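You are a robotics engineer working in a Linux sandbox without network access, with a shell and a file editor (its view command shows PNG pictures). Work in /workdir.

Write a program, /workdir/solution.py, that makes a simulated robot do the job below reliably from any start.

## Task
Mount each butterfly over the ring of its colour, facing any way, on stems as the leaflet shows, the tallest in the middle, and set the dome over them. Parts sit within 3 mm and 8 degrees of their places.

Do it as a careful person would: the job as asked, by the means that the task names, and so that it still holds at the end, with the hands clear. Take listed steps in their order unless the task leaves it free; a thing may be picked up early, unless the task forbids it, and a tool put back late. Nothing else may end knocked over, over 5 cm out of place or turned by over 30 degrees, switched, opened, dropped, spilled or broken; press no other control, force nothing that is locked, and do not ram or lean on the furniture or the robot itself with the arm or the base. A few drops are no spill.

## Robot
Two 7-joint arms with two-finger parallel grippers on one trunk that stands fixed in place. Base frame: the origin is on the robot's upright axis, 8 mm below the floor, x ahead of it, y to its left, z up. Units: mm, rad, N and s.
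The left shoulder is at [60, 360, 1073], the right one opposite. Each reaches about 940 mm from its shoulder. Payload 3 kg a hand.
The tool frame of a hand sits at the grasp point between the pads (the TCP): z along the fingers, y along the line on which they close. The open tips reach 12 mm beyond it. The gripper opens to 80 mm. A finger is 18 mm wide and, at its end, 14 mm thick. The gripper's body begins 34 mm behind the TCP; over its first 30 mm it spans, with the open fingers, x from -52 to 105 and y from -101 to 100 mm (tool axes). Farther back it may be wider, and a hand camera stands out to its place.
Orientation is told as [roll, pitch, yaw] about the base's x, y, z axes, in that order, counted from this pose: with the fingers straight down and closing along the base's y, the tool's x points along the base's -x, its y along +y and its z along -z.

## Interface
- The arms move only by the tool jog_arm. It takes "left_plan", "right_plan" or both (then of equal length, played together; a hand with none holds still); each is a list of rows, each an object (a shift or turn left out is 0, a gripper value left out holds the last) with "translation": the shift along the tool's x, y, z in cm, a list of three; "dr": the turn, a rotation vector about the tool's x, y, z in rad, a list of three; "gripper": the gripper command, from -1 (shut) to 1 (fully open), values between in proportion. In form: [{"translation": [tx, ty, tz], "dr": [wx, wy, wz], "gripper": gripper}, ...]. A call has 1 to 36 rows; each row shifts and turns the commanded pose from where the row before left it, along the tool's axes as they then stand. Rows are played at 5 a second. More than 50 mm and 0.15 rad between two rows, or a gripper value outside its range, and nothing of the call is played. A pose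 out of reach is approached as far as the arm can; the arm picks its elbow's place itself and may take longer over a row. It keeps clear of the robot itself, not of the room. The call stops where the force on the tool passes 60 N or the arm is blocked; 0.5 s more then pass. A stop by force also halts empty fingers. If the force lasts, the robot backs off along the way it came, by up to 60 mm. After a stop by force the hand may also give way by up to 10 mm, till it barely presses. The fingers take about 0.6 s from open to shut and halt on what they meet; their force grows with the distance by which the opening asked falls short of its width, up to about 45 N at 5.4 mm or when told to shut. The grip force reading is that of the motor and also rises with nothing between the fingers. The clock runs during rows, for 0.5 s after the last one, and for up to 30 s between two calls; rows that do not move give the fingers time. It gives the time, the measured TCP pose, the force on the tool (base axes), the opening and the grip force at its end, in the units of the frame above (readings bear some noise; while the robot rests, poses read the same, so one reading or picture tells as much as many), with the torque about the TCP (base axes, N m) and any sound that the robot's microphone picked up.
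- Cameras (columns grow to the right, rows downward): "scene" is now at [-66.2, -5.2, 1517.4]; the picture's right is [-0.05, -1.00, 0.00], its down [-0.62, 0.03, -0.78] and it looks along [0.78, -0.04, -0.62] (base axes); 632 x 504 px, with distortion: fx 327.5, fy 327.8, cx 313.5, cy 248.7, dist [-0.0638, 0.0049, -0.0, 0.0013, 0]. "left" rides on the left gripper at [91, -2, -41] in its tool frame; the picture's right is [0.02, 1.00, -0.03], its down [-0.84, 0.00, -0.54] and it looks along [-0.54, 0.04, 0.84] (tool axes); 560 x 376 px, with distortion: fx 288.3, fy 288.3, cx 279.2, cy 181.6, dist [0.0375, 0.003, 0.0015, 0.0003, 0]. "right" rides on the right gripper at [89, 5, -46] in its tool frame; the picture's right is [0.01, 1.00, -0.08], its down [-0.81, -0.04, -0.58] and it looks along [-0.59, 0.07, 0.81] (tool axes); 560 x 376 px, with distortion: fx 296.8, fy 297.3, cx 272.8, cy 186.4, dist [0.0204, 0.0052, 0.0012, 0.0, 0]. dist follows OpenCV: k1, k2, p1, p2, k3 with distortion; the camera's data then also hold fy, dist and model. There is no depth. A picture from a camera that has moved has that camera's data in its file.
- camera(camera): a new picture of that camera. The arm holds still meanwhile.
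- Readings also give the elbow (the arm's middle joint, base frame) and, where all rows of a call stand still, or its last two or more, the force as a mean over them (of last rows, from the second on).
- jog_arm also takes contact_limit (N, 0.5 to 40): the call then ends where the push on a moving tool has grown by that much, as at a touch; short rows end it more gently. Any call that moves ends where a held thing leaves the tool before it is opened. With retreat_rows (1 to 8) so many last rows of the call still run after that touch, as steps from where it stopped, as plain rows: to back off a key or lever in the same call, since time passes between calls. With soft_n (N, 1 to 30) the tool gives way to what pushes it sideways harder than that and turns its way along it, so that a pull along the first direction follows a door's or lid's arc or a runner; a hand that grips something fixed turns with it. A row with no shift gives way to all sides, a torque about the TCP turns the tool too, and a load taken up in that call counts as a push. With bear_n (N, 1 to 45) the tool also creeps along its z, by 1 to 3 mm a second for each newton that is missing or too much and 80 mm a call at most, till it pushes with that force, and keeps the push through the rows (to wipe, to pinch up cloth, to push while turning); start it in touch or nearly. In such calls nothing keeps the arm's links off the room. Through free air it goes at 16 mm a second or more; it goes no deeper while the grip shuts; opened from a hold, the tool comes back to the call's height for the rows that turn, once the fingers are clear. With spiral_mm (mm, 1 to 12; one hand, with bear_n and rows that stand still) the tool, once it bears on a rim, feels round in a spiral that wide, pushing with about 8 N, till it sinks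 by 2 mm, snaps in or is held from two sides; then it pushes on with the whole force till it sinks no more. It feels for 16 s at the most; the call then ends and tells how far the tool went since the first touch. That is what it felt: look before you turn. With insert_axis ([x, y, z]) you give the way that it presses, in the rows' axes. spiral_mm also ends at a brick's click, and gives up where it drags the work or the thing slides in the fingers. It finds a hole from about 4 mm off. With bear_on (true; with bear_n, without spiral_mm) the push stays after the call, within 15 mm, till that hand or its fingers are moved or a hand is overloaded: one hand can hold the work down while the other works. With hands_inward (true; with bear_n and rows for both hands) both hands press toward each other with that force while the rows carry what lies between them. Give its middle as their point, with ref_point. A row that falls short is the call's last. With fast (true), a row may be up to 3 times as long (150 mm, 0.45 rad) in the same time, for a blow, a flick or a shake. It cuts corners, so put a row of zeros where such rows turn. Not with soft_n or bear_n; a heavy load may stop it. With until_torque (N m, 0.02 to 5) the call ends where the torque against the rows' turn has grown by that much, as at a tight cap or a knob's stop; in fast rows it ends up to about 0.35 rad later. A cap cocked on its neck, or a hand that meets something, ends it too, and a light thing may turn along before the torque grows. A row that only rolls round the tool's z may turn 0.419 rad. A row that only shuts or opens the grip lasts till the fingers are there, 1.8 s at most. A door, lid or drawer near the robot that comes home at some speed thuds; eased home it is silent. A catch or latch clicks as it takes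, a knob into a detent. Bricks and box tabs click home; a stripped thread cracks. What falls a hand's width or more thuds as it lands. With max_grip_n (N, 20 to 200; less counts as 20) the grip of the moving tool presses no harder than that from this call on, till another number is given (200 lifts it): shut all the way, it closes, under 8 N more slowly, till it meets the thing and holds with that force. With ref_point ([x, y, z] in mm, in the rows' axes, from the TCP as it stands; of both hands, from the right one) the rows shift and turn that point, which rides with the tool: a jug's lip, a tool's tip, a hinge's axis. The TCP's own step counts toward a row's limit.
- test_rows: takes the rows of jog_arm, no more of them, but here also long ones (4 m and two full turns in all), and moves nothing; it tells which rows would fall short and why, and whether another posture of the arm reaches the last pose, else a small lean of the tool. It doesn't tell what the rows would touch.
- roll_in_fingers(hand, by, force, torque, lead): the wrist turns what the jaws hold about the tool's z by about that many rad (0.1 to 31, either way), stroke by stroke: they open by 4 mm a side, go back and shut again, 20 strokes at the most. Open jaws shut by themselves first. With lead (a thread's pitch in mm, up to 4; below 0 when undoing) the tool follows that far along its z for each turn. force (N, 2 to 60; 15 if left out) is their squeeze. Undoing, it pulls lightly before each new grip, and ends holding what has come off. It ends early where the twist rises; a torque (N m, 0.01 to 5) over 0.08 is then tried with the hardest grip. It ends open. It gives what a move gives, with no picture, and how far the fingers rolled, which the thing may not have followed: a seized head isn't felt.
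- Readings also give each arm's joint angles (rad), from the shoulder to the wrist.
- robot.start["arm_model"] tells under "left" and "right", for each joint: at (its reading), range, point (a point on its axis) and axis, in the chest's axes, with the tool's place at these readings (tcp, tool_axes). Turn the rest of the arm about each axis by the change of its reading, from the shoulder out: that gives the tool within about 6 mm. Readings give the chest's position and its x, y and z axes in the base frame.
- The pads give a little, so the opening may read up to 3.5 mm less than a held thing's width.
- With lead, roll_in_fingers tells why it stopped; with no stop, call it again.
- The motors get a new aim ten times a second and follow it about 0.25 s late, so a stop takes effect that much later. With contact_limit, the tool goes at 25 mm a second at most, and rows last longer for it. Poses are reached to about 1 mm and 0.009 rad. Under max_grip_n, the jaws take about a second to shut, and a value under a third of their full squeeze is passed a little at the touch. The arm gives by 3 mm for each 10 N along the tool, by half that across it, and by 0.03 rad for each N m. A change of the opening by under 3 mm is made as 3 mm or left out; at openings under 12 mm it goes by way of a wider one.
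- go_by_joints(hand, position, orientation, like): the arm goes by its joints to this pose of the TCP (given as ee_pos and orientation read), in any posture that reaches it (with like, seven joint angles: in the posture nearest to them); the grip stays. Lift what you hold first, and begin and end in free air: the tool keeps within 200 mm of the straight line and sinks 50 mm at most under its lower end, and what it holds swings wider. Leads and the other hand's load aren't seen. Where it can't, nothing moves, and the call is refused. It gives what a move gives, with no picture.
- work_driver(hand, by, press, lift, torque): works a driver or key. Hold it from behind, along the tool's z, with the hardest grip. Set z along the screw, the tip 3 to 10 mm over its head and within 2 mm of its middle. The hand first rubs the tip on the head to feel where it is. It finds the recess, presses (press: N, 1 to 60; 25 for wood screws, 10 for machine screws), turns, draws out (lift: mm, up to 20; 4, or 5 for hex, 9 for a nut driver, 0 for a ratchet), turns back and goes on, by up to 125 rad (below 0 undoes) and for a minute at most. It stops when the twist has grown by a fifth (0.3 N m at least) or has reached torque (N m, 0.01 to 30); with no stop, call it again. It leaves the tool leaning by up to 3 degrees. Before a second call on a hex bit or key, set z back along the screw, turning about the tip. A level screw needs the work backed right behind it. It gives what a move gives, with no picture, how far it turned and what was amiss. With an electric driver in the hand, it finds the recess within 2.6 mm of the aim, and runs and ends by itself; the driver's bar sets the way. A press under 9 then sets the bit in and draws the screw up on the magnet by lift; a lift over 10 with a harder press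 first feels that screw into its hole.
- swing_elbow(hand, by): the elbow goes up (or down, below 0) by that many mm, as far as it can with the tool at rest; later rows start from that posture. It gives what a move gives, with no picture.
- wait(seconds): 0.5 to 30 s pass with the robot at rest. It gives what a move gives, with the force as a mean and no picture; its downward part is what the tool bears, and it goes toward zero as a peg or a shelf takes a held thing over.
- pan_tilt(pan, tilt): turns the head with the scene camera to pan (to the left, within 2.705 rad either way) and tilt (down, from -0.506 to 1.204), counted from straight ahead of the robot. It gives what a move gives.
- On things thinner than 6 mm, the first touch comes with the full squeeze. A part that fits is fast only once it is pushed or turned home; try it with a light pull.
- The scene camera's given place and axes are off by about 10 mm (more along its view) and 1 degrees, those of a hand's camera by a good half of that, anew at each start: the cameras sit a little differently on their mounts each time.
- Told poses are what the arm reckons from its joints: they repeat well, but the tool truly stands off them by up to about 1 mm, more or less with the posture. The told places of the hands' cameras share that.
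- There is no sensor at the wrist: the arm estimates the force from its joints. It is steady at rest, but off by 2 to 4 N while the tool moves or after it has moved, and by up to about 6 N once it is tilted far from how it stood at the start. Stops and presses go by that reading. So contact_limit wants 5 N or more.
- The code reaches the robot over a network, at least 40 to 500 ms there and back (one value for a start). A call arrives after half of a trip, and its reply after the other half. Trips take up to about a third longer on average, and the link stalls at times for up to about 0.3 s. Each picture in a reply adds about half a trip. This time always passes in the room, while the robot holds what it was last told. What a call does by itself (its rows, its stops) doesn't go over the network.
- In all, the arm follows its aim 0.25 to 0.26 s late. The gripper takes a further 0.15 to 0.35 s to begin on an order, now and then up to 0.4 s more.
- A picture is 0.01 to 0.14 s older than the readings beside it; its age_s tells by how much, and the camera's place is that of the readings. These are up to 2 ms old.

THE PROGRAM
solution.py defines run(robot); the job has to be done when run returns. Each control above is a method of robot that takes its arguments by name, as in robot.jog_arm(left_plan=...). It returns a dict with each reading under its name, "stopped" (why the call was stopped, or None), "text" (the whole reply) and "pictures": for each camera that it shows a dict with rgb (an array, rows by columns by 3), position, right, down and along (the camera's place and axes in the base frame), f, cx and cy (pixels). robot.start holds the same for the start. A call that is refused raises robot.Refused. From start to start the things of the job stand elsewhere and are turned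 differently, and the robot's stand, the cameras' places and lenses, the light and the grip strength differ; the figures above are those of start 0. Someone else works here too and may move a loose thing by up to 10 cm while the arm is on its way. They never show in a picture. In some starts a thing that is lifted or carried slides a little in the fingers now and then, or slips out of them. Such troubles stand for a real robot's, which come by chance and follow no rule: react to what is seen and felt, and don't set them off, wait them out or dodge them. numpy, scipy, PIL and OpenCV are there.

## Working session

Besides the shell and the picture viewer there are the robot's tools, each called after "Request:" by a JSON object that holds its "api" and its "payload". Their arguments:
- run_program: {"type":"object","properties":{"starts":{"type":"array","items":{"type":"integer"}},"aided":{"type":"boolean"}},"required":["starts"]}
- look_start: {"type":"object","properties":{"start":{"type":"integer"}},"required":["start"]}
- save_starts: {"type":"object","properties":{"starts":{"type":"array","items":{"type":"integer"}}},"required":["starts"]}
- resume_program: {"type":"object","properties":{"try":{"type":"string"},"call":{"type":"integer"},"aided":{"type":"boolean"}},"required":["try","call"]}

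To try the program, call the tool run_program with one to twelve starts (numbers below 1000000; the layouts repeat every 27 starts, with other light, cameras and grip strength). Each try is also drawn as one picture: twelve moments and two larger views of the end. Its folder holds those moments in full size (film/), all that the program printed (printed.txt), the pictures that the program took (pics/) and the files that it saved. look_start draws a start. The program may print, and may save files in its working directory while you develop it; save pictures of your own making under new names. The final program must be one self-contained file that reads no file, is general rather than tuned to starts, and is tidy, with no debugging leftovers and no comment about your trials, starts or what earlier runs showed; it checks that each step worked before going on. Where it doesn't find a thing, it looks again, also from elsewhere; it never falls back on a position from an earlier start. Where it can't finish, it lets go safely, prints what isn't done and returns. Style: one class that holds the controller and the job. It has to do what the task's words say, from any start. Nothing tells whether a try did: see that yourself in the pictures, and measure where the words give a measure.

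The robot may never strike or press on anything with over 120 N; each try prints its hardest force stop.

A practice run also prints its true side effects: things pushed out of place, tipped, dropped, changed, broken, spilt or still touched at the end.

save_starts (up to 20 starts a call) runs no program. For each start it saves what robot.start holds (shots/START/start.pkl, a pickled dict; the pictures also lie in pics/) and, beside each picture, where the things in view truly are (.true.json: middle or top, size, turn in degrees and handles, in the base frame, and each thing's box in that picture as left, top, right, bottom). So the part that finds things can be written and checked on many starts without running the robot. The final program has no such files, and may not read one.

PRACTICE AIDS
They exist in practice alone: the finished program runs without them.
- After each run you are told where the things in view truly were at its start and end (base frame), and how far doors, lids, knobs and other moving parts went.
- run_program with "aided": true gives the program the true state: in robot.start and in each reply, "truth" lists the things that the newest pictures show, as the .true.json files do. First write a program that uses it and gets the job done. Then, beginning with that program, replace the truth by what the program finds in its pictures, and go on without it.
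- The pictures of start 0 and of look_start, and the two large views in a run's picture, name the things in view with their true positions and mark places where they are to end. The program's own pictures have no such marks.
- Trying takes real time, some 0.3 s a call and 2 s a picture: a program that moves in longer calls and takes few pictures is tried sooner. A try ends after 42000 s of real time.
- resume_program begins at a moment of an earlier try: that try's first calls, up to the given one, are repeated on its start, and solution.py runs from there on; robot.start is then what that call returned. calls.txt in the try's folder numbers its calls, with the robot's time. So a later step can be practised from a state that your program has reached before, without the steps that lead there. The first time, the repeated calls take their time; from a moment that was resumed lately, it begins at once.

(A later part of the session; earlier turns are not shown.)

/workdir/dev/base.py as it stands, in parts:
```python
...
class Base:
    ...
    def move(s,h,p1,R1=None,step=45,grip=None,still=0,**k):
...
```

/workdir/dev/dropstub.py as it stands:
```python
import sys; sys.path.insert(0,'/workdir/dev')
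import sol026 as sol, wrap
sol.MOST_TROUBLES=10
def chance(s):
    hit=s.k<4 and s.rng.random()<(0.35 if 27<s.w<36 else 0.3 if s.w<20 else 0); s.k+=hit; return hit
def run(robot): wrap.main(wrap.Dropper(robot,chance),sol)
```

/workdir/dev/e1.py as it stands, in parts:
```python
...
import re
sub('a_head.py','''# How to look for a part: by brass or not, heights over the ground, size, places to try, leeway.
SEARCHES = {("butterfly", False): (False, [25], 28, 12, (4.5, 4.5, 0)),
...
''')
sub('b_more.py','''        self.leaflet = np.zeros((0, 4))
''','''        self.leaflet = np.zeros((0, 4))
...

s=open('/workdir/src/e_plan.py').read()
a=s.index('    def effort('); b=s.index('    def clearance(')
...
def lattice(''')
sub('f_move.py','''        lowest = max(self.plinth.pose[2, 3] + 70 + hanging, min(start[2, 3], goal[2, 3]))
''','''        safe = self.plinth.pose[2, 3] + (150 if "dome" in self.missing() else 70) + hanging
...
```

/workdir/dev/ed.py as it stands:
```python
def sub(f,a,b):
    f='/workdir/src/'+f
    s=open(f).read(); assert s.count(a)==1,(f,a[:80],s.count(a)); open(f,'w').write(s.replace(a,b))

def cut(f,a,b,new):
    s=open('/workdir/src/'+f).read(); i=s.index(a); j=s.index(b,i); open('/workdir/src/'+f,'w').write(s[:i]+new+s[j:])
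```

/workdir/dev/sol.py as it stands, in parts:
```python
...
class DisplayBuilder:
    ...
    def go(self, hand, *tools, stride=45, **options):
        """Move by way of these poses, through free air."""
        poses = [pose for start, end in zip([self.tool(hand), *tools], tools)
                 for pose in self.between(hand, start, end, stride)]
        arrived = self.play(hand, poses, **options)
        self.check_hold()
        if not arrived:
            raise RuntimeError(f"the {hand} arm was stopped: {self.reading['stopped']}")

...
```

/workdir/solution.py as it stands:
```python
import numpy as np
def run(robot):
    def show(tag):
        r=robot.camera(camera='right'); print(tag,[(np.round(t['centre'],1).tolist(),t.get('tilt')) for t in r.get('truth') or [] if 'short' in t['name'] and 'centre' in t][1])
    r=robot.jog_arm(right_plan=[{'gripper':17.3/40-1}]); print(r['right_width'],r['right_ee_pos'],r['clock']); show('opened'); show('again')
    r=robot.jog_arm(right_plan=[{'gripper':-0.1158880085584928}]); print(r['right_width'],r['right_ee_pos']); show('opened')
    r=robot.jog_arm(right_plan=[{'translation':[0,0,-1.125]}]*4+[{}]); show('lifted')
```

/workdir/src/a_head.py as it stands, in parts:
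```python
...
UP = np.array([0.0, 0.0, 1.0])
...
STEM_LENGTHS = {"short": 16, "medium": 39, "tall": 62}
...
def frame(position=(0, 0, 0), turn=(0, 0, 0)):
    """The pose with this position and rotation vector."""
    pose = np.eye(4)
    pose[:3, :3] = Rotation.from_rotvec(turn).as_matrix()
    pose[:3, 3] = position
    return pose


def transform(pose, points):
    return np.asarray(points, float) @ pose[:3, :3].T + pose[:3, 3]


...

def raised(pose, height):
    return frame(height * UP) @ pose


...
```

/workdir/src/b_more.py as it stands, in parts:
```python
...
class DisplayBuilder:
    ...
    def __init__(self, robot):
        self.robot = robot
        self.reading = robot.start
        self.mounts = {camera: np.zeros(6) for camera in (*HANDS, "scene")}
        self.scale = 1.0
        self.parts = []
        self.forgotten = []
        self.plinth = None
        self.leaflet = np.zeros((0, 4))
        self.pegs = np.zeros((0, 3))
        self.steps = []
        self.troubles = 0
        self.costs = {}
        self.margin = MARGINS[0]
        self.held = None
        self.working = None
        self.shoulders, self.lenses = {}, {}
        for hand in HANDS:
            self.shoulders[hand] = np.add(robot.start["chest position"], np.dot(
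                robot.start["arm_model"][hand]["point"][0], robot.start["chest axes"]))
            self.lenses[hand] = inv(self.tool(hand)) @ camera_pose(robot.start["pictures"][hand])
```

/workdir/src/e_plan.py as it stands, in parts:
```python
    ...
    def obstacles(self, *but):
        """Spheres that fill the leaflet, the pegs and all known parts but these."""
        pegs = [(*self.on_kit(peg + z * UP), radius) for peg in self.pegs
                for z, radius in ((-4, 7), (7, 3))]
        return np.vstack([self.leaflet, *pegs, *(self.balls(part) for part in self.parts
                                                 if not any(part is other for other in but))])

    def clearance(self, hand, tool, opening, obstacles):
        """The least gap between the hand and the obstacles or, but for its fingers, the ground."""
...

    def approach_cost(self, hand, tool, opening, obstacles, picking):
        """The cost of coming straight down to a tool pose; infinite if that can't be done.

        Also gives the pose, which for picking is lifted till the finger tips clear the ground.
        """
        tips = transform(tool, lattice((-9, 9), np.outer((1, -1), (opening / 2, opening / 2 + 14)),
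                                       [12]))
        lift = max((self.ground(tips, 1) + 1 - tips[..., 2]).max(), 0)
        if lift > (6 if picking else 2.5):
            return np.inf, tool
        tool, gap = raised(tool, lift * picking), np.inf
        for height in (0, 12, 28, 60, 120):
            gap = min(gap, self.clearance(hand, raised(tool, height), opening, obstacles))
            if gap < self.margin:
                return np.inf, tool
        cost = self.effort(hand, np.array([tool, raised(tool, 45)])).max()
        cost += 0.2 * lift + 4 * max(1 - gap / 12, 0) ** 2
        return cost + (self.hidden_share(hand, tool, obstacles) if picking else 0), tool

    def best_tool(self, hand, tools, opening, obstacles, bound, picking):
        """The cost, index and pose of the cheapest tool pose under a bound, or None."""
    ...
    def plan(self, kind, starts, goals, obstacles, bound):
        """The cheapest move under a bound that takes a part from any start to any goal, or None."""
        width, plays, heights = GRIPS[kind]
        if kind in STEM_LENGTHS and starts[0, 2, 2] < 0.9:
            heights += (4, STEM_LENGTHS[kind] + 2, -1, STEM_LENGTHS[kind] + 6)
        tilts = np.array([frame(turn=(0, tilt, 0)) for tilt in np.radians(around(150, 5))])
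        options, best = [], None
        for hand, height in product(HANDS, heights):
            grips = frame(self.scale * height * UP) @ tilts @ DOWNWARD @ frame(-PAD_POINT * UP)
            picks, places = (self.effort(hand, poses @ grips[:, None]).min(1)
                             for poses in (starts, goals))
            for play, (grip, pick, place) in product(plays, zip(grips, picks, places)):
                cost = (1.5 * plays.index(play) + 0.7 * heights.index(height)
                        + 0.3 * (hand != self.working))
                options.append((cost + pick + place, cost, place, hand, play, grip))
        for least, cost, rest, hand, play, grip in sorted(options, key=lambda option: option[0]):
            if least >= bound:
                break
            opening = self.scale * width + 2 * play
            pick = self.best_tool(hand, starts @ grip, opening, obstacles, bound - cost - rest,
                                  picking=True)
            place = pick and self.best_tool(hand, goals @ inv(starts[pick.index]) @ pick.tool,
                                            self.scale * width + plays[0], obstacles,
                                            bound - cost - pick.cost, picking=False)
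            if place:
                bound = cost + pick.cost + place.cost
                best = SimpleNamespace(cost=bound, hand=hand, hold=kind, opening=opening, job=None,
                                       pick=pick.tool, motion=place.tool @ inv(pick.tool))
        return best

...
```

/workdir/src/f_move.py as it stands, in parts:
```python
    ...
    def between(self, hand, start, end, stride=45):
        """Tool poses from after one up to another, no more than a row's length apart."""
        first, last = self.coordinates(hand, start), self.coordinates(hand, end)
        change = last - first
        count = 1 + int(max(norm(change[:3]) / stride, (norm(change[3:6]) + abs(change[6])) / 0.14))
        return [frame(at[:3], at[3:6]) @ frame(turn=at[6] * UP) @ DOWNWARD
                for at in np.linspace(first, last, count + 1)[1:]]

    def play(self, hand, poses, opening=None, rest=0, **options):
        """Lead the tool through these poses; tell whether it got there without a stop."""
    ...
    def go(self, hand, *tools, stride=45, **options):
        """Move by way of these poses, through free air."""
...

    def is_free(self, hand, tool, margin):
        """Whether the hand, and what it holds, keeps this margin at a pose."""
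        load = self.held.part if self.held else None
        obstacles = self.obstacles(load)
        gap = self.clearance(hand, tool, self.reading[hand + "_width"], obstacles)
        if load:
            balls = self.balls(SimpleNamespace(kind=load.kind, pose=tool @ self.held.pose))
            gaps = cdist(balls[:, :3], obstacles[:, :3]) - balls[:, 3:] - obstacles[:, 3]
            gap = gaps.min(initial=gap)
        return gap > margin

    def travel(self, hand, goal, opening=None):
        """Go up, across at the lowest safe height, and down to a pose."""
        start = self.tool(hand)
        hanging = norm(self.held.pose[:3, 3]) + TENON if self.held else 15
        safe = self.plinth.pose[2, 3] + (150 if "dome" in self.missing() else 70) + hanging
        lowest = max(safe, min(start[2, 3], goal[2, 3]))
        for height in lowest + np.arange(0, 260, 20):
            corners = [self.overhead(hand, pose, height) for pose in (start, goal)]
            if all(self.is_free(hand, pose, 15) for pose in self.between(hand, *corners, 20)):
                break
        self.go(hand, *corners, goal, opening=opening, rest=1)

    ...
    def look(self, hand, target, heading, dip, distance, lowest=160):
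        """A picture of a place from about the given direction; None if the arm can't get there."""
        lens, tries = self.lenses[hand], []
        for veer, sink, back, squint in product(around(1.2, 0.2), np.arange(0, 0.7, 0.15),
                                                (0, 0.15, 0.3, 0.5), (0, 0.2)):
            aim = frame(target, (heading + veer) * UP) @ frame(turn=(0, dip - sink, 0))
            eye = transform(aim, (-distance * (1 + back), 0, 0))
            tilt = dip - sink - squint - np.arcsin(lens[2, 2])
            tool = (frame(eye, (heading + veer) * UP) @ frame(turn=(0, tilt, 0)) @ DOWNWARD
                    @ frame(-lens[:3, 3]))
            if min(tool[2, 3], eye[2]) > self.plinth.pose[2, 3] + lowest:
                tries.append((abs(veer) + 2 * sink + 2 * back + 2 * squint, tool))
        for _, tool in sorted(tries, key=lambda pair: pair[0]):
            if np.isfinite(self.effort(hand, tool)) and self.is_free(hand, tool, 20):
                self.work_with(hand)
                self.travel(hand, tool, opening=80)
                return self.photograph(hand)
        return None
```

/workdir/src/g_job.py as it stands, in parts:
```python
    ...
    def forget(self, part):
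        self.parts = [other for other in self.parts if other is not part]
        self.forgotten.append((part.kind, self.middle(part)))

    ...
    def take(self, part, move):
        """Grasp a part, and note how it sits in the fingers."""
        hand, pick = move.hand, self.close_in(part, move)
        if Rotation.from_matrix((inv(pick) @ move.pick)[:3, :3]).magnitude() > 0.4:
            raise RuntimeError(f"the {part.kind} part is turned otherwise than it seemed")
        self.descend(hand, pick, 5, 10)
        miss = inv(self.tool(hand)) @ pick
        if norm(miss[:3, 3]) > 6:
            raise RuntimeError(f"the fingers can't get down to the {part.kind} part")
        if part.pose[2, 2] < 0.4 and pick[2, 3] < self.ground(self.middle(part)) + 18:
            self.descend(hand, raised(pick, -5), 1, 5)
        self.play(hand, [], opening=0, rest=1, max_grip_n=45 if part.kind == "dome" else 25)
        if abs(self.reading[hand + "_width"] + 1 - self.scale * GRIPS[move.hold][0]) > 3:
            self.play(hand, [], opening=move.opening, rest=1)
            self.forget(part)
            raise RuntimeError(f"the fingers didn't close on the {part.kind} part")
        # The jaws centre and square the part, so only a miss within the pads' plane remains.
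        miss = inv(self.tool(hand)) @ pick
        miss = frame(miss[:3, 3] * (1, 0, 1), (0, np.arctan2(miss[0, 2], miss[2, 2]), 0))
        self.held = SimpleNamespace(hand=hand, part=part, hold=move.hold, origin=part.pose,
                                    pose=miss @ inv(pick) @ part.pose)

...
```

```bash
cd /workdir/dev && cat > /tmp/e.py <<'E'
from ed import *
sub('e_plan.py','''        if lift > (6 if picking else 2.5):
            return np.inf, tool
        tool, gap = raised(tool, lift * picking), np.inf
        for height in (0, 12, 28, 60, 120):
            gap = min(gap, self.clearance(hand, raised(tool, height), opening, obstacles))
            if gap < self.margin:
                return np.inf, tool
''','''        tool, gap = raised(tool, lift * picking), np.inf
        if lift > (6 if picking else 2.5) or picking and self.has_failed(tool):
            return np.inf, tool
        for height in (0, 12, 28, 60, 120):
            gap = min(gap, self.clearance(hand, raised(tool, height), opening, obstacles))
            if gap < self.margin or picking and gap < 0.5:
                return np.inf, tool
''')
sub('e_plan.py','''    def approach_cost(self''','''    def has_failed(self, tool):
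        """Whether a grasp much like this one has been tried in vain."""
        return any(norm((tool - other)[:3, 3]) < 4 and angle_between(tool, other) < 0.2
                   for other in self.failed)

    def bites(self, kind, pose):
        """Whether the pads cover enough of a part's thick middle, at a pose in the tool's frame."""
        if kind not in STEM_LENGTHS:
            return True
        x, _, z = transform(pose, self.scale * np.arange(0.5, STEM_LENGTHS[kind])[:, None] * UP).T
        return ((abs(x) < 9) & (z < 12) & (abs(x) + z < 18)).sum() >= 4

    def approach_cost(self''')
sub('e_plan.py','''            place = pick and self.best_tool(hand, goals @ inv(starts[pick.index]) @ pick.tool,
                                            self.scale * width + plays[0], obstacles,
                                            bound - cost - pick.cost, picking=False)
''','''            if not pick or not self.bites(kind, inv(pick.tool) @ starts[pick.index]):
                continue
            place = self.best_tool(hand, goals @ inv(starts[pick.index]) @ pick.tool,
                                   self.scale * width + plays[0], obstacles,
                                   bound - cost - pick.cost, picking=False)
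''')
sub('e_plan.py','-1, STEM_LENGTHS[kind] + 6)','-1, STEM_LENGTHS[kind] + 5)')
sub('a_head.py','''def raised(pose''','''def angle_between(first, second):
    return np.arccos(np.clip((first[:3, :3] * second[:3, :3]).sum() / 2 - 0.5, -1, 1))


def raised(pose''')
sub('b_more.py','''        self.forgotten = []
''','''        self.forgotten = []
        self.failed = []
''')
sub('g_job.py','Rotation.from_matrix((inv(pick) @ move.pick)[:3, :3]).magnitude() > 0.4','angle_between(pick, move.pick) > 0.4')
sub('g_job.py','''        miss = inv(self.tool(hand)) @ pick
        if norm(miss[:3, 3]) > 6:
            raise''','''        if norm((self.tool(hand) - pick)[:3, 3]) > 6:
            self.failed.append(pick)
            raise''')
sub('g_job.py','''            self.play(hand, [], opening=move.opening, rest=1)
            self.forget(part)
''','''            self.play(hand, [], opening=move.opening, rest=1)
            self.failed.append(pick)
            self.forget(part)
''')
sub('f_move.py','''    def is_free(self, hand, tool, margin):
        """Whether the hand, and what it holds, keeps this margin at a pose."""''','''    def is_free(self, hand, tool, margin, opening=None):
        """Whether the hand, with what it holds or if opened wider, keeps this margin at a pose."""''')
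sub('f_move.py','''self.clearance(hand, tool, self.reading[hand + "_width"], obstacles)''','''self.clearance(hand, tool, width, obstacles)''')
sub('f_move.py','''        obstacles = self.obstacles(load)
''','''        obstacles, width = self.obstacles(load), max(opening or 0, self.reading[hand + "_width"])
''')
sub('f_move.py','''        """Go up, across at the lowest safe height, and down to a pose."""''','''        """Go up, across at the lowest safe height, and down to a pose; open only once up."""''')
sub('f_move.py','''            if all(self.is_free(hand, pose, 15) for pose in self.between(hand, *corners, 20)):
                break
''','''            if all(self.is_free(hand, pose, 15, opening)
                   for pose in self.between(hand, *corners, 20)):
                break
        if opening and opening > self.reading[hand + "_width"] + 3 and start[2, 3] < height:
            self.go(hand, corners[0])
''')
sub('f_move.py','self.is_free(hand, tool, 20):','self.is_free(hand, tool, 20, 80):')
E
PYTHONPATH=. python /tmp/e.py; sh ../mk.sh; (python t25.py "range(0,27,2)" > /tmp/o0 2>&1 &  python t25.py "range(1,27,2)" > /tmp/o1 2>&1; wait); sort -n /tmp/o0 /tmp/o1
```

```text
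1508 lines; long: []
0 ['yellow'] bR7/35,35 6s
1 [] sR8/-15,-15>[-90, -90, -10] bR8/5,5>[-20, -229, -22] 17s
2 [] bR7/0,0>[-30, -241, -22] 15s
3 [] 7s
4 [] bR6/0,0>[-19, -130, -22] 8s
5 [] sR8/-5,-5>[-90, -90, -10] bR12/5,5>[-20, -379, -22] 30s
6 [] 6s
7 [] 5s
8 [] 8s
9 [] 9s
10 [] 7s
11 [] 5s
12 [] 5s
13 [] 6s
14 ['yellow'] 7s
15 [] sR12/0,0>[-3, -128, -16] sL6/-25,65 30s
16 [] 11s
17 [] 6s
18 [] 11s
19 [] 6s
20 [] 5s
21 [] 5s
22 [] 6s
23 ['yellow'] sR20/-20,-20>[-71, 103, -16] 31s
24 [] bR6/0,0>[21, -141, -22] 10s
25 [] 12s
26 [] 4s
```

```bash
cd /workdir/dev && (timeout 560 python t47.py 0 > /tmp/o0 2>&1 &  timeout 560 python t47.py 1 > /tmp/o1 2>&1; wait); cat /tmp/o0 /tmp/o1 | sed 's/.*_start//' | cut -c1-130
```

```text
141/0 m 90 0  other
141/4 b 0 9  R4.8!(35,35)wt0 D0.8(5,5)
141/6 b 58 0  D2.6(28,-30)
141/10 b 58 0  D3.0(6,65)
145/1 t 63 5  D7.2(-1,60)
145/3 s 90 1  other
145/7 b 46 32  R4.9!(2,50)wt0 D0.6(10,10)
146/0 m 90 0  other
146/6 b 58 0  D3.8(-8,50)
148/0 m 90 0  other
148/2 s 90 1  other
148/9 b 58 56  NONE
154/0 m 90 0  other
154/3 s 90 1  other
154/5 b 0 37  R2.3!(0,0)wt0 R1.6!(0,0)wt0 D5.4!(40,40)
155/1 t 68 0  D5.4(-3,65)
141/1 t 90 5  R10.1(10,10)tt90 D4.0(-30,60)
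141/5 b 0 10  R2.0!(-10,-10)wt0 D1.0(5,5)
141/7 b 175 34  R4.6!(35,-48)bt97 R7.8(7,7)bt97 D3.2(47,-50)
145/4 b 90 51  R7.2!(-30,-30)bNt89 R5.1!(0,0)bNt89 R1.2!(0,0)bNt89 R0.4!(5,5)bNt89
146/10 b 58 0  D2.3(32,-25)
148/1 t 90 12  R1.7!(-5,-5)sNt90 R1.9!(-10,-10)bNt90 R0.8!(0,0)bNt90 R0.5!(0,0)bNt90
148/3 s 79 1  other
148/8 b 58 0  D4.5(19,-40)
148/10 b 58 0  D2.1(30,-25)
154/1 t 90 44  R0.3!(0,0)sNt90 R0.5!(0,0)sNt90 R0.6!(0,0)sNt90 NONE
154/4 b 58 47  R1.1!(0,0)wNt57 R11.5(18,18)bt57 D2.5(-12,45)
154/6 b 58 0  D2.5(-4,55)
154/9 b 58 0  D3.1(-11,50)
155/2 s 90 1  other
155/4 b 58 0  D3.8(-23,35)
155/10 b 90 30  NONE
```

```bash
cd /workdir && cp dev/sol.py dev/sol029.py && sed 's/sol026/sol029/; s/MOST_TROUBLES=10/MOST_TROUBLES=14/; s/s.k<4/s.k<3/' dev/dropstub.py > solution.py && cat solution.py
```

```text
import sys; sys.path.insert(0,'/workdir/dev')
import sol029 as sol, wrap
sol.MOST_TROUBLES=14
def chance(s):
    hit=s.k<3 and s.rng.random()<(0.35 if 27<s.w<36 else 0.3 if s.w<20 else 0); s.k+=hit; return hit
def run(robot): wrap.main(wrap.Dropper(robot,chance),sol)
```

Request:
{"api": "run_program", "payload": {"starts": [164,170,180,181,183,186], "aided": true}}

```text
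start 164: the program ran to its end; ended at 658 s after 260 calls; force stops 0; side effects: none; picture: runs/029_start164/film.png
truly, at the start (base frame, mm): tall brass stem middle [807.0, -211.0, 871.0], turned -104.0 degrees; enamel butterfly middle [653.0, -214.0, 846.0], turned -97.0 degrees; medium brass stem middle [762.0, -357.0, 857.0], turned 32.0 degrees; enamel butterfly middle [692.0, -61.0, 846.0], turned -112.0 degrees; short brass stem middle [796.0, -70.0, 846.0], turned 154.0 degrees; enamel butterfly middle [673.0, -138.0, 846.0], turned -113.0 degrees; medium brass stem middle [817.0, -170.0, 859.0], turned -179.0 degrees; enamel butterfly middle [634.0, -290.0, 846.0], turned -100.0 degrees; short brass stem middle [798.0, -116.0, 846.0], turned -117.0 degrees; enamel butterfly middle [735.0, -194.0, 846.0], turned -95.0 degrees; medium brass stem middle [796.0, -252.0, 859.0], turned 164.0 degrees; enamel butterfly middle [715.0, -270.0, 846.0], turned -119.0 degrees; short brass stem middle [810.0, -361.0, 834.0], turned 103.0 degrees; enamel butterfly middle [754.0, -118.0, 846.0], turned -91.0 degrees; display dome middle [794.0, 281.0, 899.0], turned -4.0 degrees; butterfly plinth middle [795.0, 66.0, 838.0], turned -104.0 degrees
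truly, at the end (base frame, mm): tall brass stem middle [795.0, 66.0, 878.0], turned -94.0 degrees; enamel butterfly middle [653.0, -214.0, 846.0], turned -97.0 degrees; medium brass stem middle [783.0, 18.0, 867.0], turned 42.0 degrees; enamel butterfly middle [692.0, -61.0, 846.0], turned -112.0 degrees; short brass stem middle [660.0, -97.0, 846.0], turned -113.0 degrees; enamel butterfly middle [673.0, -138.0, 846.0], turned -113.0 degrees; medium brass stem middle [744.0, -100.0, 833.0], turned 129.0 degrees; enamel butterfly middle [634.0, -290.0, 846.0], turned -100.0 degrees; short brass stem middle [685.0, 1.0, 846.0], turned -137.0 degrees; enamel butterfly middle [735.0, -194.0, 846.0], turned -95.0 degrees; medium brass stem middle [760.0, 101.0, 867.0], turned 163.0 degrees; enamel butterfly middle [715.0, -270.0, 846.0], turned -119.0 degrees; short brass stem middle [810.0, -361.0, 834.0], turned 103.0 degrees; enamel butterfly middle [754.0, -118.0, 846.0], turned -91.0 degrees; display dome middle [794.0, 281.0, 899.0], turned -4.0 degrees
truly, parts that move: curling wand switch turns from 0 (shut) to 50 (open) degrees: -0 at the start, -0 to -0 on the way, -0 at the end
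Trouble: the medium part left the fingers
Trouble: the short part left the fingers
Trouble: the short part left the fingers
Not done: medium stem of the green ring, short stem of the yellow ring, short stem of the white ring, short stem of the orange ring, yellow butterfly, white butterfly, orange butterfly, green butterfly, red butterfly, purple butterfly, blue butterfly, dome
real 1218 calls 257

start 170: the program ran to its end; ended at 1416 s after 386 calls; force stops 0; side effects: none; picture: runs/029_start170/film.png
truly, at the start (base frame, mm): tall brass stem middle [738.0, -159.0, 869.0], turned -93.0 degrees; enamel butterfly middle [663.0, -156.0, 844.0], turned -83.0 degrees; medium brass stem middle [709.0, -279.0, 855.0], turned -82.0 degrees; enamel butterfly middle [589.0, -111.0, 844.0], turned -98.0 degrees; short brass stem middle [532.0, -209.0, 832.0], turned 96.0 degrees; enamel butterfly middle [594.0, -31.0, 844.0], turned -101.0 degrees; medium brass stem middle [741.0, -116.0, 857.0], turned -93.0 degrees; enamel butterfly middle [667.0, -76.0, 844.0], turned -80.0 degrees; short brass stem middle [547.0, -172.0, 843.0], turned -176.0 degrees; enamel butterfly middle [658.0, -236.0, 844.0], turned -108.0 degrees; medium brass stem middle [736.0, -202.0, 857.0], turned -93.0 degrees; enamel butterfly middle [581.0, -272.0, 844.0], turned -90.0 degrees; short brass stem middle [687.0, -299.0, 843.0], turned -158.0 degrees; enamel butterfly middle [585.0, -192.0, 844.0], turned -86.0 degrees; display dome middle [648.0, 407.0, 898.0], turned -83.0 degrees; butterfly plinth middle [673.0, 117.0, 836.0], turned -93.0 degrees
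truly, at the end (base frame, mm): tall brass stem middle [674.0, 117.0, 877.0], turned -73.0 degrees; enamel butterfly middle [662.0, -156.0, 844.0], turned -84.0 degrees; medium brass stem middle [719.0, 141.0, 865.0], turned -72.0 degrees; enamel butterfly middle [589.0, -111.0, 844.0], turned -98.0 degrees; short brass stem middle [715.0, 89.0, 853.0], turned 125.0 degrees; enamel butterfly middle [594.0, -31.0, 844.0], turned -101.0 degrees; medium brass stem middle [671.0, 67.0, 865.0], turned -113.0 degrees; enamel butterfly middle [667.0, -76.0, 844.0], turned -80.0 degrees; enamel butterfly middle [676.0, -248.0, 841.0], turned -127.0 degrees; medium brass stem middle [631.0, 146.0, 865.0], turned 89.0 degrees; enamel butterfly middle [581.0, -272.0, 844.0], turned -90.0 degrees; short brass stem middle [676.0, 169.0, 853.0], turned -98.0 degrees; enamel butterfly middle [566.0, -167.0, 836.0], turned -90.0 degrees; display dome middle [648.0, 407.0, 898.0], turned -83.0 degrees
truly, parts that move: curling wand switch turns from 0 (shut) to 50 (open) degrees: -0 at the start, -0 to -0 on the way, -0 at the end; roller drawer slides from 0 (shut) to 240 (open) mm: 0 at the start, 0 to 0 on the way, 0 at the end
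Trouble: the medium part left the fingers
Trouble: the butterfly part left the fingers
Trouble: the short stem of the orange ring can't be reached
Trouble: the short stem of the orange ring can't be reached
Trouble: the short stem of the orange ring can't be reached
Trouble: the short stem of the orange ring can't be reached
Trouble: the short stem of the orange ring can't be reached
Trouble: the short stem of the orange ring can't be reached
Trouble: the short stem of the orange ring can't be reached
Trouble: the short stem of the orange ring can't be reached
Trouble: the short stem of the orange ring can't be reached
Trouble: the short stem of the orange ring can't be reached
Trouble: the short stem of the orange ring isn't found
Trouble: the short part isn't where it was seen
Not done: short stem of the orange ring, yellow butterfly, white butterfly, orange butterfly, green butterfly, red butterfly, purple butterfly, blue butterfly, dome
real 3833 calls 384

start 180: the program ran to its end; ended at 1274 s after 451 calls; force stops 0; side effects: dome stem2 on the floor; picture: runs/029_start180/film.png
truly, at the start (base frame, mm): tall brass stem middle [735.0, -315.0, 864.0], turned -114.0 degrees; enamel butterfly middle [712.0, -88.0, 842.0], turned -87.0 degrees; medium brass stem middle [771.0, -176.0, 854.0], turned 54.0 degrees; enamel butterfly middle [609.0, -267.0, 842.0], turned -85.0 degrees; short brass stem middle [588.0, -63.0, 830.0], turned -82.0 degrees; enamel butterfly middle [687.0, -241.0, 842.0], turned -114.0 degrees; medium brass stem middle [755.0, -145.0, 853.0], turned 124.0 degrees; enamel butterfly middle [621.0, -191.0, 842.0], turned -93.0 degrees; short brass stem middle [654.0, -340.0, 830.0], turned -111.0 degrees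; enamel butterfly middle [634.0, -114.0, 842.0], turned -106.0 degrees; medium brass stem middle [764.0, -217.0, 854.0], turned -100.0 degrees; enamel butterfly middle [647.0, -38.0, 842.0], turned -109.0 degrees; short brass stem middle [791.0, -295.0, 830.0], turned -8.0 degrees; enamel butterfly middle [699.0, -164.0, 842.0], turned -91.0 degrees; display dome middle [765.0, 400.0, 894.0], turned -41.0 degrees; butterfly plinth middle [739.0, 95.0, 834.0], turned -100.0 degrees
truly, at the end (base frame, mm): tall brass stem middle [740.0, 95.0, 873.0], turned -84.0 degrees; enamel butterfly middle [712.0, -88.0, 842.0], turned -87.0 degrees; medium brass stem middle [731.0, 46.0, 862.0], turned 74.0 degrees; enamel butterfly middle [609.0, -267.0, 842.0], turned -85.0 degrees; enamel butterfly middle [687.0, -241.0, 842.0], turned -114.0 degrees; medium brass stem middle [785.0, 111.0, 862.0], turned 164.0 degrees; enamel butterfly middle [621.0, -191.0, 842.0], turned -93.0 degrees; short brass stem middle [778.0, 63.0, 851.0], turned -82.0 degrees; enamel butterfly middle [634.0, -114.0, 842.0], turned -106.0 degrees; medium brass stem middle [702.0, 126.0, 862.0], turned 68.0 degrees; enamel butterfly middle [643.0, -37.0, 844.0], turned -107.0 degrees; short brass stem middle [694.0, 77.0, 851.0], turned -9.0 degrees; enamel butterfly middle [700.0, -164.0, 842.0], turned -91.0 degrees; display dome middle [765.0, 401.0, 894.0], turned -41.0 degrees
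truly, parts that move: curling wand switch turns from 0 (shut) to 50 (open) degrees: -0 at the start, -0 to -0 on the way, -0 at the end; roller drawer slides from 0 (shut) to 240 (open) mm: 0 at the start, 0 to 0 on the way, 0 at the end; wide middle drawer slides from 0 (shut) to 240 (open) mm: 27.2 at the start, 27.2 to 27.2 on the way, 27.2 at the end; lavender oil bottle pump slides from 0 (shut) to 14 (open) mm: -0 at the start, -0 to -0 on the way, -0 at the end
Trouble: the medium part left the fingers
Trouble: the tall part left the fingers
Trouble: the medium part isn't where it was seen
Trouble: the medium stem of the purple ring doesn't go home
Trouble: the short part left the fingers
Trouble: the short part isn't where it was seen
Trouble: the short stem of the white ring isn't found
Trouble: the short stem of the white ring can't be reached
Trouble: the short stem of the white ring can't be reached
Trouble: the short stem of the white ring can't be reached
Trouble: the short stem of the white ring can't be reached
Trouble: the short part isn't where it was seen
Not done: short stem of the white ring, yellow butterfly, white butterfly, orange butterfly, green butterfly, red butterfly, purple butterfly, blue butterfly, dome
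real 2788 calls 448

start 181: the program ran to its end; ended at 1142 s after 323 calls; force stops 0; side effects: none; picture: runs/029_start181/film.png
truly, at the start (base frame, mm): tall brass stem middle [717.0, -206.0, 870.0], turned -101.0 degrees; enamel butterfly middle [629.0, -269.0, 845.0], turned -115.0 degrees; medium brass stem middle [692.0, -330.0, 858.0], turned -101.0 degrees; enamel butterfly middle [660.0, -116.0, 845.0], turned -88.0 degrees; short brass stem middle [666.0, -48.0, 845.0], turned -5.0 degrees; enamel butterfly middle [580.0, -140.0, 845.0], turned -106.0 degrees; medium brass stem middle [725.0, -165.0, 858.0], turned -101.0 degrees; enamel butterfly middle [549.0, -293.0, 845.0], turned -97.0 degrees; short brass stem middle [768.0, -95.0, 845.0], turned -73.0 degrees; enamel butterfly middle [595.0, -63.0, 845.0], turned -110.0 degrees; medium brass stem middle [708.0, -247.0, 858.0], turned -101.0 degrees; enamel butterfly middle [645.0, -192.0, 845.0], turned -92.0 degrees; short brass stem middle [561.0, 21.0, 833.0], turned 138.0 degrees; enamel butterfly middle [565.0, -217.0, 845.0], turned -94.0 degrees; display dome middle [721.0, 368.0, 898.0], turned -14.0 degrees; butterfly plinth middle [692.0, 68.0, 838.0], turned -101.0 degrees
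truly, at the end (base frame, mm): tall brass stem middle [692.0, 69.0, 877.0], turned -81.0 degrees; enamel butterfly middle [629.0, -269.0, 845.0], turned -115.0 degrees; medium brass stem middle [655.0, 102.0, 866.0], turned 180.0 degrees; enamel butterfly middle [683.0, -82.0, 838.0], turned -100.0 degrees; short brass stem middle [666.0, -48.0, 845.0], turned -5.0 degrees; enamel butterfly middle [580.0, -140.0, 845.0], turned -106.0 degrees; medium brass stem middle [739.0, 84.0, 866.0], turned -80.0 degrees; enamel butterfly middle [549.0, -293.0, 845.0], turned -97.0 degrees; short brass stem middle [768.0, -95.0, 845.0], turned -73.0 degrees; enamel butterfly middle [595.0, -63.0, 845.0], turned -110.0 degrees; medium brass stem middle [705.0, -146.0, 832.0], turned 170.0 degrees; enamel butterfly middle [644.0, -192.0, 845.0], turned -92.0 degrees; short brass stem middle [561.0, 21.0, 833.0], turned 138.0 degrees; enamel butterfly middle [565.0, -217.0, 845.0], turned -94.0 degrees; display dome middle [721.0, 368.0, 898.0], turned -14.0 degrees
truly, parts that move: curling wand switch turns from 0 (shut) to 50 (open) degrees: -0 at the start, -0 to -0 on the way, -0 at the end; roller drawer slides from 0 (shut) to 240 (open) mm: 0 at the start, 0 to 0 on the way, 0 at the end; wide middle drawer slides from 0 (shut) to 240 (open) mm: 0 at the start, 0 to 0 on the way, 0 at the end; hair dryer switch turns from 0 (shut) to 50 (open) degrees: -0 at the start, -0 to -0 on the way, -0 at the end; lavender oil bottle pump slides from 0 (shut) to 14 (open) mm: -0 at the start, -0 to -0 on the way, -0 at the end
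Trouble: the medium part left the fingers
Trouble: the medium part left the fingers
Trouble: the medium part left the fingers
Trouble: the medium stem of the red ring can't be reached
Trouble: the medium stem of the red ring can't be reached
Trouble: the medium stem of the red ring can't be reached
Trouble: the medium stem of the red ring can't be reached
Trouble: the medium stem of the red ring can't be reached
Trouble: the medium part isn't where it was seen
Trouble: the fingers can't get down to the medium part
Trouble: the medium stem of the red ring can't be reached
Trouble: the medium stem of the red ring can't be reached
Trouble: the medium stem of the red ring can't be reached
Trouble: the fingers didn't close on the medium part
Not done: medium stem of the red ring, short stem of the yellow ring, short stem of the white ring, short stem of the orange ring, yellow butterfly, white butterfly, orange butterfly, green butterfly, red butterfly, purple butterfly, blue butterfly, dome
real 2304 calls 320

start 183: the program ran to its end; ended at 1838 s after 577 calls; force stops 0; side effects: none; picture: runs/029_start183/film.png
truly, at the start (base frame, mm): tall brass stem middle [744.0, -243.0, 882.0], turned 173.0 degrees; enamel butterfly middle [590.0, -60.0, 860.0], turned -95.0 degrees; medium brass stem middle [737.0, -56.0, 873.0], turned 11.0 degrees; enamel butterfly middle [590.0, 18.0, 860.0], turned -98.0 degrees; short brass stem middle [535.0, -186.0, 848.0], turned -91.0 degrees; enamel butterfly middle [664.0, -177.0, 860.0], turned -104.0 degrees; medium brass stem middle [737.0, -98.0, 873.0], turned 133.0 degrees; enamel butterfly middle [663.0, -21.0, 860.0], turned -77.0 degrees; short brass stem middle [766.0, -13.0, 859.0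], turned 31.0 degrees; enamel butterfly middle [591.0, -216.0, 860.0], turned -87.0 degrees; medium brass stem middle [737.0, -139.0, 873.0], turned 103.0 degrees; enamel butterfly middle [664.0, -99.0, 860.0], turned -81.0 degrees; short brass stem middle [773.0, -142.0, 848.0], turned -11.0 degrees; enamel butterfly middle [591.0, -138.0, 860.0], turned -83.0 degrees; display dome middle [662.0, 422.0, 912.0], turned -174.0 degrees; butterfly plinth middle [658.0, 165.0, 852.0], turned -90.0 degrees
truly, at the end (base frame, mm): tall brass stem middle [657.0, 165.0, 892.0], turned -155.0 degrees; enamel butterfly middle [570.0, 291.0, 852.0], turned -79.0 degrees; medium brass stem middle [700.0, 191.0, 880.0], turned 41.0 degrees; enamel butterfly middle [659.0, 115.0, 913.0], turned -149.0 degrees; short brass stem middle [700.0, 141.0, 869.0], turned -70.0 degrees; enamel butterfly middle [700.0, 141.0, 890.0], turned 79.0 degrees; medium brass stem middle [658.0, 115.0, 880.0], turned 133.0 degrees; enamel butterfly middle [777.0, 211.0, 846.0], turned -169.0 degrees; short brass stem middle [658.0, 214.0, 869.0], turned -110.0 degrees; enamel butterfly middle [657.0, 214.0, 890.0], turned -90.0 degrees; medium brass stem middle [614.0, 190.0, 880.0], turned 85.0 degrees; enamel butterfly middle [615.0, 190.0, 913.0], turned -151.0 degrees; short brass stem middle [615.0, 140.0, 869.0], turned 28.0 degrees; enamel butterfly middle [615.0, 140.0, 890.0], turned 150.0 degrees; display dome middle [662.0, 422.0, 912.0], turned -174.0 degrees
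truly, parts that move: curling wand switch turns from 0 (shut) to 50 (open) degrees: -0 at the start, -0 to -0 on the way, -0 at the end; roller drawer slides from 0 (shut) to 240 (open) mm: 0 at the start, 0 to 0 on the way, 0 at the end; clip drawer slides from 0 (shut) to 240 (open) mm: 0 at the start, 0 to 0 on the way, 0 at the end; lavender oil bottle pump slides from 0 (shut) to 14 (open) mm: -0 at the start, -0 to -0 on the way, -0 at the end; wide middle drawer slides from 0 (shut) to 240 (open) mm: 0 at the start, 0 to 0 on the way, 0 at the end; hair dryer switch turns from 0 (shut) to 50 (open) degrees: -0 at the start, -0 to -0 on the way, -0 at the end
Trouble: the medium part left the fingers
Trouble: the butterfly part left the fingers
Trouble: the butterfly part left the fingers
Trouble: the butterfly part left the fingers
Trouble: the green butterfly isn't plainly seen in its place
Trouble: the green butterfly can't be reached
Trouble: the green butterfly can't be reached
Trouble: the green butterfly can't be reached
Trouble: the green butterfly can't be reached
Trouble: the green butterfly can't be reached
Trouble: the green butterfly can't be reached
Trouble: the green butterfly can't be reached
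Trouble: the green butterfly isn't found
Not done: green butterfly, blue butterfly, dome
real 4068 calls 574

start 186: the program ran to its end; ended at 1211 s after 400 calls; force stops 0; side effects: none; picture: runs/029_start186/film.png
truly, at the start (base frame, mm): tall brass stem middle [782.0, -68.0, 875.0], turned -166.0 degrees; enamel butterfly middle [647.0, 29.0, 850.0], turned -107.0 degrees; medium brass stem middle [738.0, -226.0, 861.0], turned 132.0 degrees; enamel butterfly middle [703.0, -99.0, 850.0], turned -83.0 degrees; short brass stem middle [745.0, -139.0, 850.0], turned -170.0 degrees; enamel butterfly middle [623.0, -127.0, 850.0], turned -92.0 degrees; medium brass stem middle [776.0, -109.0, 863.0], turned 39.0 degrees; enamel butterfly middle [635.0, -49.0, 850.0], turned -104.0 degrees; short brass stem middle [784.0, -302.0, 838.0], turned -132.0 degrees; enamel butterfly middle [690.0, -177.0, 850.0], turned -114.0 degrees; medium brass stem middle [609.0, -1.0, 861.0], turned -120.0 degrees; enamel butterfly middle [611.0, -205.0, 850.0], turned -96.0 degrees; short brass stem middle [771.0, -2.0, 850.0], turned -133.0 degrees; enamel butterfly middle [714.0, -21.0, 850.0], turned -86.0 degrees; display dome middle [795.0, 450.0, 903.0], turned -161.0 degrees; butterfly plinth middle [739.0, 167.0, 843.0], turned -99.0 degrees
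truly, at the end (base frame, mm): tall brass stem middle [739.0, 167.0, 883.0], turned -175.0 degrees; enamel butterfly middle [699.0, -215.0, 843.0], turned -120.0 degrees; medium brass stem middle [700.0, 198.0, 871.0], turned 110.0 degrees; enamel butterfly middle [703.0, -99.0, 850.0], turned -65.0 degrees; short brass stem middle [747.0, 216.0, 859.0], turned 90.0 degrees; enamel butterfly middle [779.0, 135.0, 881.0], turned -40.0 degrees; medium brass stem middle [731.0, 117.0, 871.0], turned 50.0 degrees; enamel butterfly middle [635.0, -49.0, 850.0], turned -104.0 degrees; short brass stem middle [692.0, 149.0, 859.0], turned -102.0 degrees; enamel butterfly middle [648.0, -157.0, 843.0], turned -165.0 degrees; medium brass stem middle [786.0, 184.0, 871.0], turned -29.0 degrees; enamel butterfly middle [694.0, 327.0, 843.0], turned 21.0 degrees; short brass stem middle [779.0, 135.0, 859.0], turned -104.0 degrees; enamel butterfly middle [685.0, 48.0, 843.0], turned 127.0 degrees; display dome middle [795.0, 450.0, 903.0], turned -161.0 degrees
truly, parts that move: curling wand switch turns from 0 (shut) to 50 (open) degrees: -0 at the start, -0 to -0 on the way, -0 at the end; roller drawer slides from 0 (shut) to 240 (open) mm: 42 at the start, 42 to 42 on the way, 42 at the end; wide middle drawer slides from 0 (shut) to 240 (open) mm: 0 at the start, 0 to 0 on the way, 0 at the end; lavender oil bottle pump slides from 0 (shut) to 14 (open) mm: -0 at the start, -0 to -0 on the way, -0 at the end
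Trouble: the butterfly part left the fingers
Trouble: the butterfly part left the fingers
Trouble: the butterfly part isn't where it was seen
Trouble: the butterfly part left the fingers
Trouble: the butterfly part isn't where it was seen
Trouble: the white butterfly can't be reached
Trouble: the white butterfly can't be reached
Trouble: the white butterfly can't be reached
Trouble: the white butterfly can't be reached
Not done: white butterfly, orange butterfly, green butterfly, red butterfly, purple butterfly, blue butterfly, dome
real 3079 calls 397
```

```bash
cd /workdir && for s in 164 181; do echo == $s; grep -E "TAKE|!!|detect|FORGET|DONE" runs/029_start$s/trace.txt | awk '/!!/{f=1} f' | grep -v "detect.*) $" | sed 's/RuntimeError//; s/  */ /g' | cut -c1-110 | head -24; done
```

```text
== 164
[94 179] !! go ('the medium part left the fingers')
[102 193] detect 1 medium 4 (60,) m[-19, -187, -17]L:181
[102 193] TAKE short right RELAY cost 0.7 [(-10, 20), (-10, 0)] [ 47.7 -174.9 -9.7]
[116 252] TAKE short right RELAY cost 0.2 [(-5, 40), (-5, 0)] [ 33.4 -131.4 -9.7]
[123 275] FORGET short [ 33.5 -131.3 -9.7]
[123 275] !! go ('the short part left the fingers')
[131 288] detect 1 short 4 (60,) s[34, -131, -10]:134
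[131 288] TAKE short right RELAY cost 0.2 [(-5, 40), (-5, 0)] [ 34.3 -130.9 -9.7]
[143 341] TAKE short right RELAY cost 0.5 [(-5, 20), (-5, 0)] [ -19.5 -129.5 -9.7]
[150 363] FORGET short [ -19.8 -130. -9.7]
[150 363] !! go ('the short part left the fingers')
[158 377] detect 1 short 4 (60,) s[-20, -130, -10]:137
[158 377] TAKE short right RELAY cost 0.5 [(-5, 20), (-5, 0)] [ -19.5 -129.8 -9.7]
[170 429] TAKE short right RELAY cost 0.5 [(-5, 20), (-5, -20)] [ -19.9 -130.2 -9.7]
[182 458] TAKE short right RELAY cost 0.7 [(-5, 30), (-5, -60)] [ 40. -139.6 -9.7]
[194 492] TAKE short right RELAY cost 0.5 [(-5, 20), (-5, 0)] [ -19.7 -129.6 -9.7]
[206 521] TAKE short right RELAY cost 0.5 [(0, 30), (0, 0)] [ -19.8 -129.4 -9.7]
[218 549] TAKE short right RELAY cost 0.5 [(0, 30), (0, 0)] [ -19.9 -129.8 -9.7]
[230 578] TAKE short right RELAY cost 1.0 [(-10, 10), (-10, 130)] [ -19.3 -129.3 -9.7]
[242 610] TAKE short left RELAY cost 1.7 [(-10, 10), (-10, -110)] [ -19.8 -130.5 -9.7]
== 181
[35 89] !! go ('the medium part left the fingers')
[45 109] detect 1 medium 4 (60,) m[52, -157, -16]L:198
[45 109] TAKE medium right cost 0.5 [(-10, 40), (-10, 30)] [ 78.5 -306.9 -7.8]
[54 154] FORGET medium [ 78.5 -306.9 -7.8]
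[54 154] !! go ('the medium part left the fingers')
[62 167] detect 1 medium 4 (60,) m[56, -226, -16]L:192
[62 167] TAKE medium right cost 0.5 [(-10, -60), (-10, 30)] [ 78.6 -222.7 -7.8]
[69 207] FORGET medium [ 78.8 -223.2 -7.8]
[69 207] !! go ('the medium part left the fingers')
[77 221] detect 1 medium 4 (60,) m[72, -167, 4]:167
[77 221] TAKE medium right cost 0.2 [(-10, 30), (-10, 30)] [ 72.1 -166.8 4.2]
[92 274] DONE medium stem of the green ring
[92 274] TAKE tall right cost 0.0 [(0, 10), (0, 30)] [ 78.6 -264.9 -7.8]
[107 296] DONE tall stem of the blue ring
[107 296] TAKE medium left RELAY cost 10.0 [(10, -80), (10, 40)] [ 52.1 -157.4 -16. ]
[122 356] TAKE medium right cost 3.4 [(-25, 40), (65, 190)] [-48.3 164.3 -16. ]
[140 394] DONE medium stem of the purple ring
[140 394] TAKE butterfly red right RELAY cost 1.4 [(5, 92), (5, 80)] [ 4.6 -187.7 -14.3]
[153 436] FORGET medium [ 56.3 -225.7 -16.4]
[153 436] !! advance ("the medium stem of the red ring can't be reached")
[162 469] detect 1 medium 4 (60,) m[56, -226, -16]L:184
[162 469] FORGET medium [ 56.3 -225.9 -15.9]
[162 469] !! advance ("the medium stem of the red ring can't be reached")
[170 513] detect 1 medium 4 (60,) m[56, -226, -16]L:185
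```

```bash
cd /workdir && for s in 170 186; do echo == $s; grep -E "TAKE|!!|detect|FORGET" runs/029_start$s/trace.txt | awk '/!!/{f=1} f' | grep -v "detect.*) $" | sed 's/RuntimeError//; s/  */ /g' | cut -c1-110 | head -30; done
```

```text
== 170
[35 101] !! go ('the medium part left the fingers')
[43 117] detect 1 medium 4 (60,) m[-54, -324, -16]L:72
[43 117] TAKE medium right cost 0.5 [(-15, 30), (-15, 40)] [ 55.9 -382.7 -9.7]
[58 166] TAKE medium right cost 0.1 [(5, 50), (5, 30)] [ 78.2 -222.8 -7.8]
[73 192] TAKE tall right cost 0.1 [(-5, 20), (-5, 40)] [ 78.3 -264.9 -7.8]
[88 219] TAKE butterfly orange right RELAY cost 2.4 [(0, 94), (0, 60)] [ -68.9 -305.1 -14.3]
[95 266] FORGET butterfly [ -69.5 -305.6 -12.9]
[95 266] !! go ('the butterfly part left the fingers')
[103 283] FORGET short [-107.3 -286.8 -9.7]
[103 283] FORGET medium [ -53.9 -324.2 -16. ]
[103 283] detect 1 butterfly 4 (60,) b[-85, -290, -17]L:183
[103 283] detect 2 short 4 (60,) m[-8, -341, -16]L:153
[125 359] detect 1 short 14 (28,) s[65, -389, -14]L:72
[125 359] TAKE medium right RELAY cost 17.6 [(0, 60), (0, 180)] [ -8.3 -341.3 -16. ]
[140 430] TAKE medium right cost 6.0 [(-25, 0), (65, 190)] [ 8.1 -129.7 -16. ]
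[167 484] TAKE short left cost 1.7 [(5, -60), (5, -30)] [-120. -323.2 -21.1]
[184 526] TAKE short right cost 2.6 [(-10, -10), (-10, 50)] [ 35.9 -403. -9.7]
[201 564] FORGET short [ 64.8 -388.8 -14.5]
[201 564] !! advance ("the short stem of the orange ring can't be reached")
[211 619] detect 1 short 4 (60,) s[119, 131, -30]L:92
[211 619] FORGET short [119.1 130.7 -30.2]
[211 619] !! advance ("the short stem of the orange ring can't be reached")
[219 666] detect 1 short 4 (60,) s[118, -110, -28]L:80
[219 666] FORGET short [ 117.7 -109.8 -27.6]
[219 666] !! advance ("the short stem of the orange ring can't be reached")
[227 713] detect 1 short 4 (60,) s[118, -128, -28]L:84
[227 713] FORGET short [ 118.3 -127.8 -27.6]
[227 713] !! advance ("the short stem of the orange ring can't be reached")
[235 758] detect 1 short 4 (60,) s[121, -85, -31]L:79
[235 758] FORGET short [121.3 -85. -31.2]
== 186
[177 321] !! go ('the butterfly part left the fingers')
[185 336] detect 1 butterfly 4 (60,) b[-36, -137, 1]L:115
[185 336] TAKE butterfly white right RELAY cost 6.1 [(0, 66), (0, 0)] [ 4.4 -343.6 -14.1]
[194 385] FORGET butterfly [ 6.3 -343.1 -13.5]
[194 385] !! go ('the butterfly part left the fingers')
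[202 399] detect 1 butterfly 4 (60,) b[-50, -315, 2]L:177
[202 399] TAKE butterfly white right RELAY cost 4.7 [(31, 245), (29, -7)] [ -50.2 -314.7 1.6]
[217 476] TAKE butterfly white right RELAY cost 6.5 [(44, -5), (-38, 80)] [ -30.5 -325.2 0.7]
[228 526] TAKE butterfly white left RELAY cost 13.6 [(-7, -100), (-7, 41)] [ -29.4 -336.2 1.7]
[232 557] FORGET butterfly [ -29.4 -336.2 1.7]
[232 557] !! close_in ("the butterfly part isn't where it was seen")
[242 579] FORGET butterfly [ 4.8 -265.7 -14.1]
[242 579] detect 1 butterfly 4 (60,) b[6, -265, -14]:130 b[-44, -338, -18]L:98
[242 579] TAKE butterfly blue right RELAY cost 5.3 [(10, 73), (10, 60)] [ -68.9 -148. -14.2]
[249 622] FORGET butterfly [ -69.4 -148.1 -12.8]
[249 622] !! go ('the butterfly part left the fingers')
[257 635] detect 1 butterfly 4 (60,) b[-69, -149, -14]:166
[257 635] TAKE butterfly blue right RELAY cost 5.3 [(14, 75), (15, 60)] [ -68.6 -149.3 -13.7]
[269 685] TAKE butterfly orange right RELAY cost 5.0 [(51, 163), (-33, 0)] [ -36.1 -137.3 0.6]
[281 740] TAKE butterfly orange right RELAY cost 8.2 [(2, 0), (2, 180)] [ -45.3 -133.8 1.7]
[283 765] FORGET butterfly [ -45.3 -133.8 1.7]
[283 765] !! close_in ("the butterfly part isn't where it was seen")
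[293 786] detect 1 butterfly 4 (60,) b[-43, -121, -18]L:137
[293 786] TAKE butterfly purple left RELAY cost 1.2 [(-5, -96), (-5, 20)] [ -68.9 -382.7 -14.1]
[305 843] FORGET butterfly [ -44.4 -337.6 -17.8]
[305 843] !! advance ("the white butterfly can't be reached")
[336 955] detect 1 butterfly 14 (28,) b[-45, -337, -17]L:180
[336 955] FORGET butterfly [ -44.8 -337. -16.8]
[336 955] !! advance ("the white butterfly can't be reached")
[366 1068] detect 1 butterfly 14 (28,) b[-44, -337, -16]L:106
```

```bash
cd /workdir && for f in runs/01[3-9]_*/trace.txt runs/02[0-9]_*/trace.txt; do grep -H -A14 "the held thing left" $f | grep -E "held thing left|detect.*:[0-9]" | sed 's/runs.//; s/_start/ /; s/.trace.txt//; s/(left hand).*//; s/(right hand).*//; s/  */ /g' | cut -c1-130; done; ls runs/01[3-9]_*/trace.txt runs/02[0-9]_*/trace.txt | wc -l;  cat runs/01[3-9]_*/trace.txt runs/02[0-9]_*/trace.txt | grep -c "held w"
```

```text
017 118:[65 133] play left [-395.1 -79.3 162.1 -11.8 0.1 -25.9] stopped in row 4 
017 118-[71 142] detect 1 medium 3 () m[78, -390, -8]:124
017 125:[79 167] play right [ 99.9 -280.1 -20.8 -0.3 0.1 18.5] stopped in row 3 
017 125-[87 182] detect 1 tall 4 () t[77, -308, -8]:194
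017 125:[234 433] play right [ -25.7 -218.3 26.6 -0.1 -0.1 -51.9] stopped in row 8 
017 125:[234 433] !! go RuntimeError('the right arm was stopped: stopped in row 8 
017 125-[265 493] detect 1 butterfly 10 () b[1, -208, -21]L:35
017 125-[275 541] detect 1 butterfly 4 () b[0, -208, -22]L:17
019 129:[128 278] play right [ 138.4 -158.4 -8. -2.8 -0.6 32.2] stopped in row 6 
019 129-[136 293] detect 1 short 4 () s[91, -265, -8]:45
023 163:[35 85] play right [ 139.9 -315.1 -86.9 -4.1 -0.1 -9.1] stopped in row 4 
023 163-[43 99] detect 1 medium 4 (60,) m[78, -391, -8]:139
023 169:[109 272] play left [-13.9 -12.9 49.8 -0.3 4.7 176.6] stopped in row 2 
023 169-[117 288] detect 1 medium 4 (60,) m[-13, -52, 6]L:120
023 169-[132 346] detect 1 medium 4 (60,) m[-6, -69, 6]L:132
024 172:[74 216] play left [ -68.3 -92. -129.6 0.7 -21.9 18.1] stopped in row 11 
024 172-[104 301] detect 1 butterfly 14 (28,) b[198, -459, -37]L:34
026 164:[227 711] play left [-76. 1.8 -43.3 -0.1 -0. 0.4] stopped in row 5 
026 164-[237 732] detect 1 short 4 (60,) s[1, -130, -16]L:144
026 172:[153 394] play left [ 14.4 -56.6 -15.7 -5.9 -6.1 21.6] stopped in row 19 
026 172-[161 411] detect 1 short 4 (60,) s[-46, -123, -16]L:132
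026 172:[182 479] play left [-180. 40.5 7.2 -12.7 4.8 -55.9] stopped in row 10 
026 172-[190 494] detect 1 short 4 (60,) s[36, -152, -10]:132
026 178:[78 192] play right [ 20.6 -87.1 -25.8 4.5 1.6 18.7] stopped in row 10 
026 178-[86 207] detect 1 medium 4 (60,) m[-64, -137, -18]L:160
026 178-[101 267] detect 1 tall 4 (60,) t[37, -227, -16]L:192
029 183:[69 158] play right [ 104. -296.4 -28.6 0.7 -0. 9. ] stopped in row 3 
029 183-[77 173] detect 1 medium 4 (60,) m[78, -308, -8]:136
73
883
```

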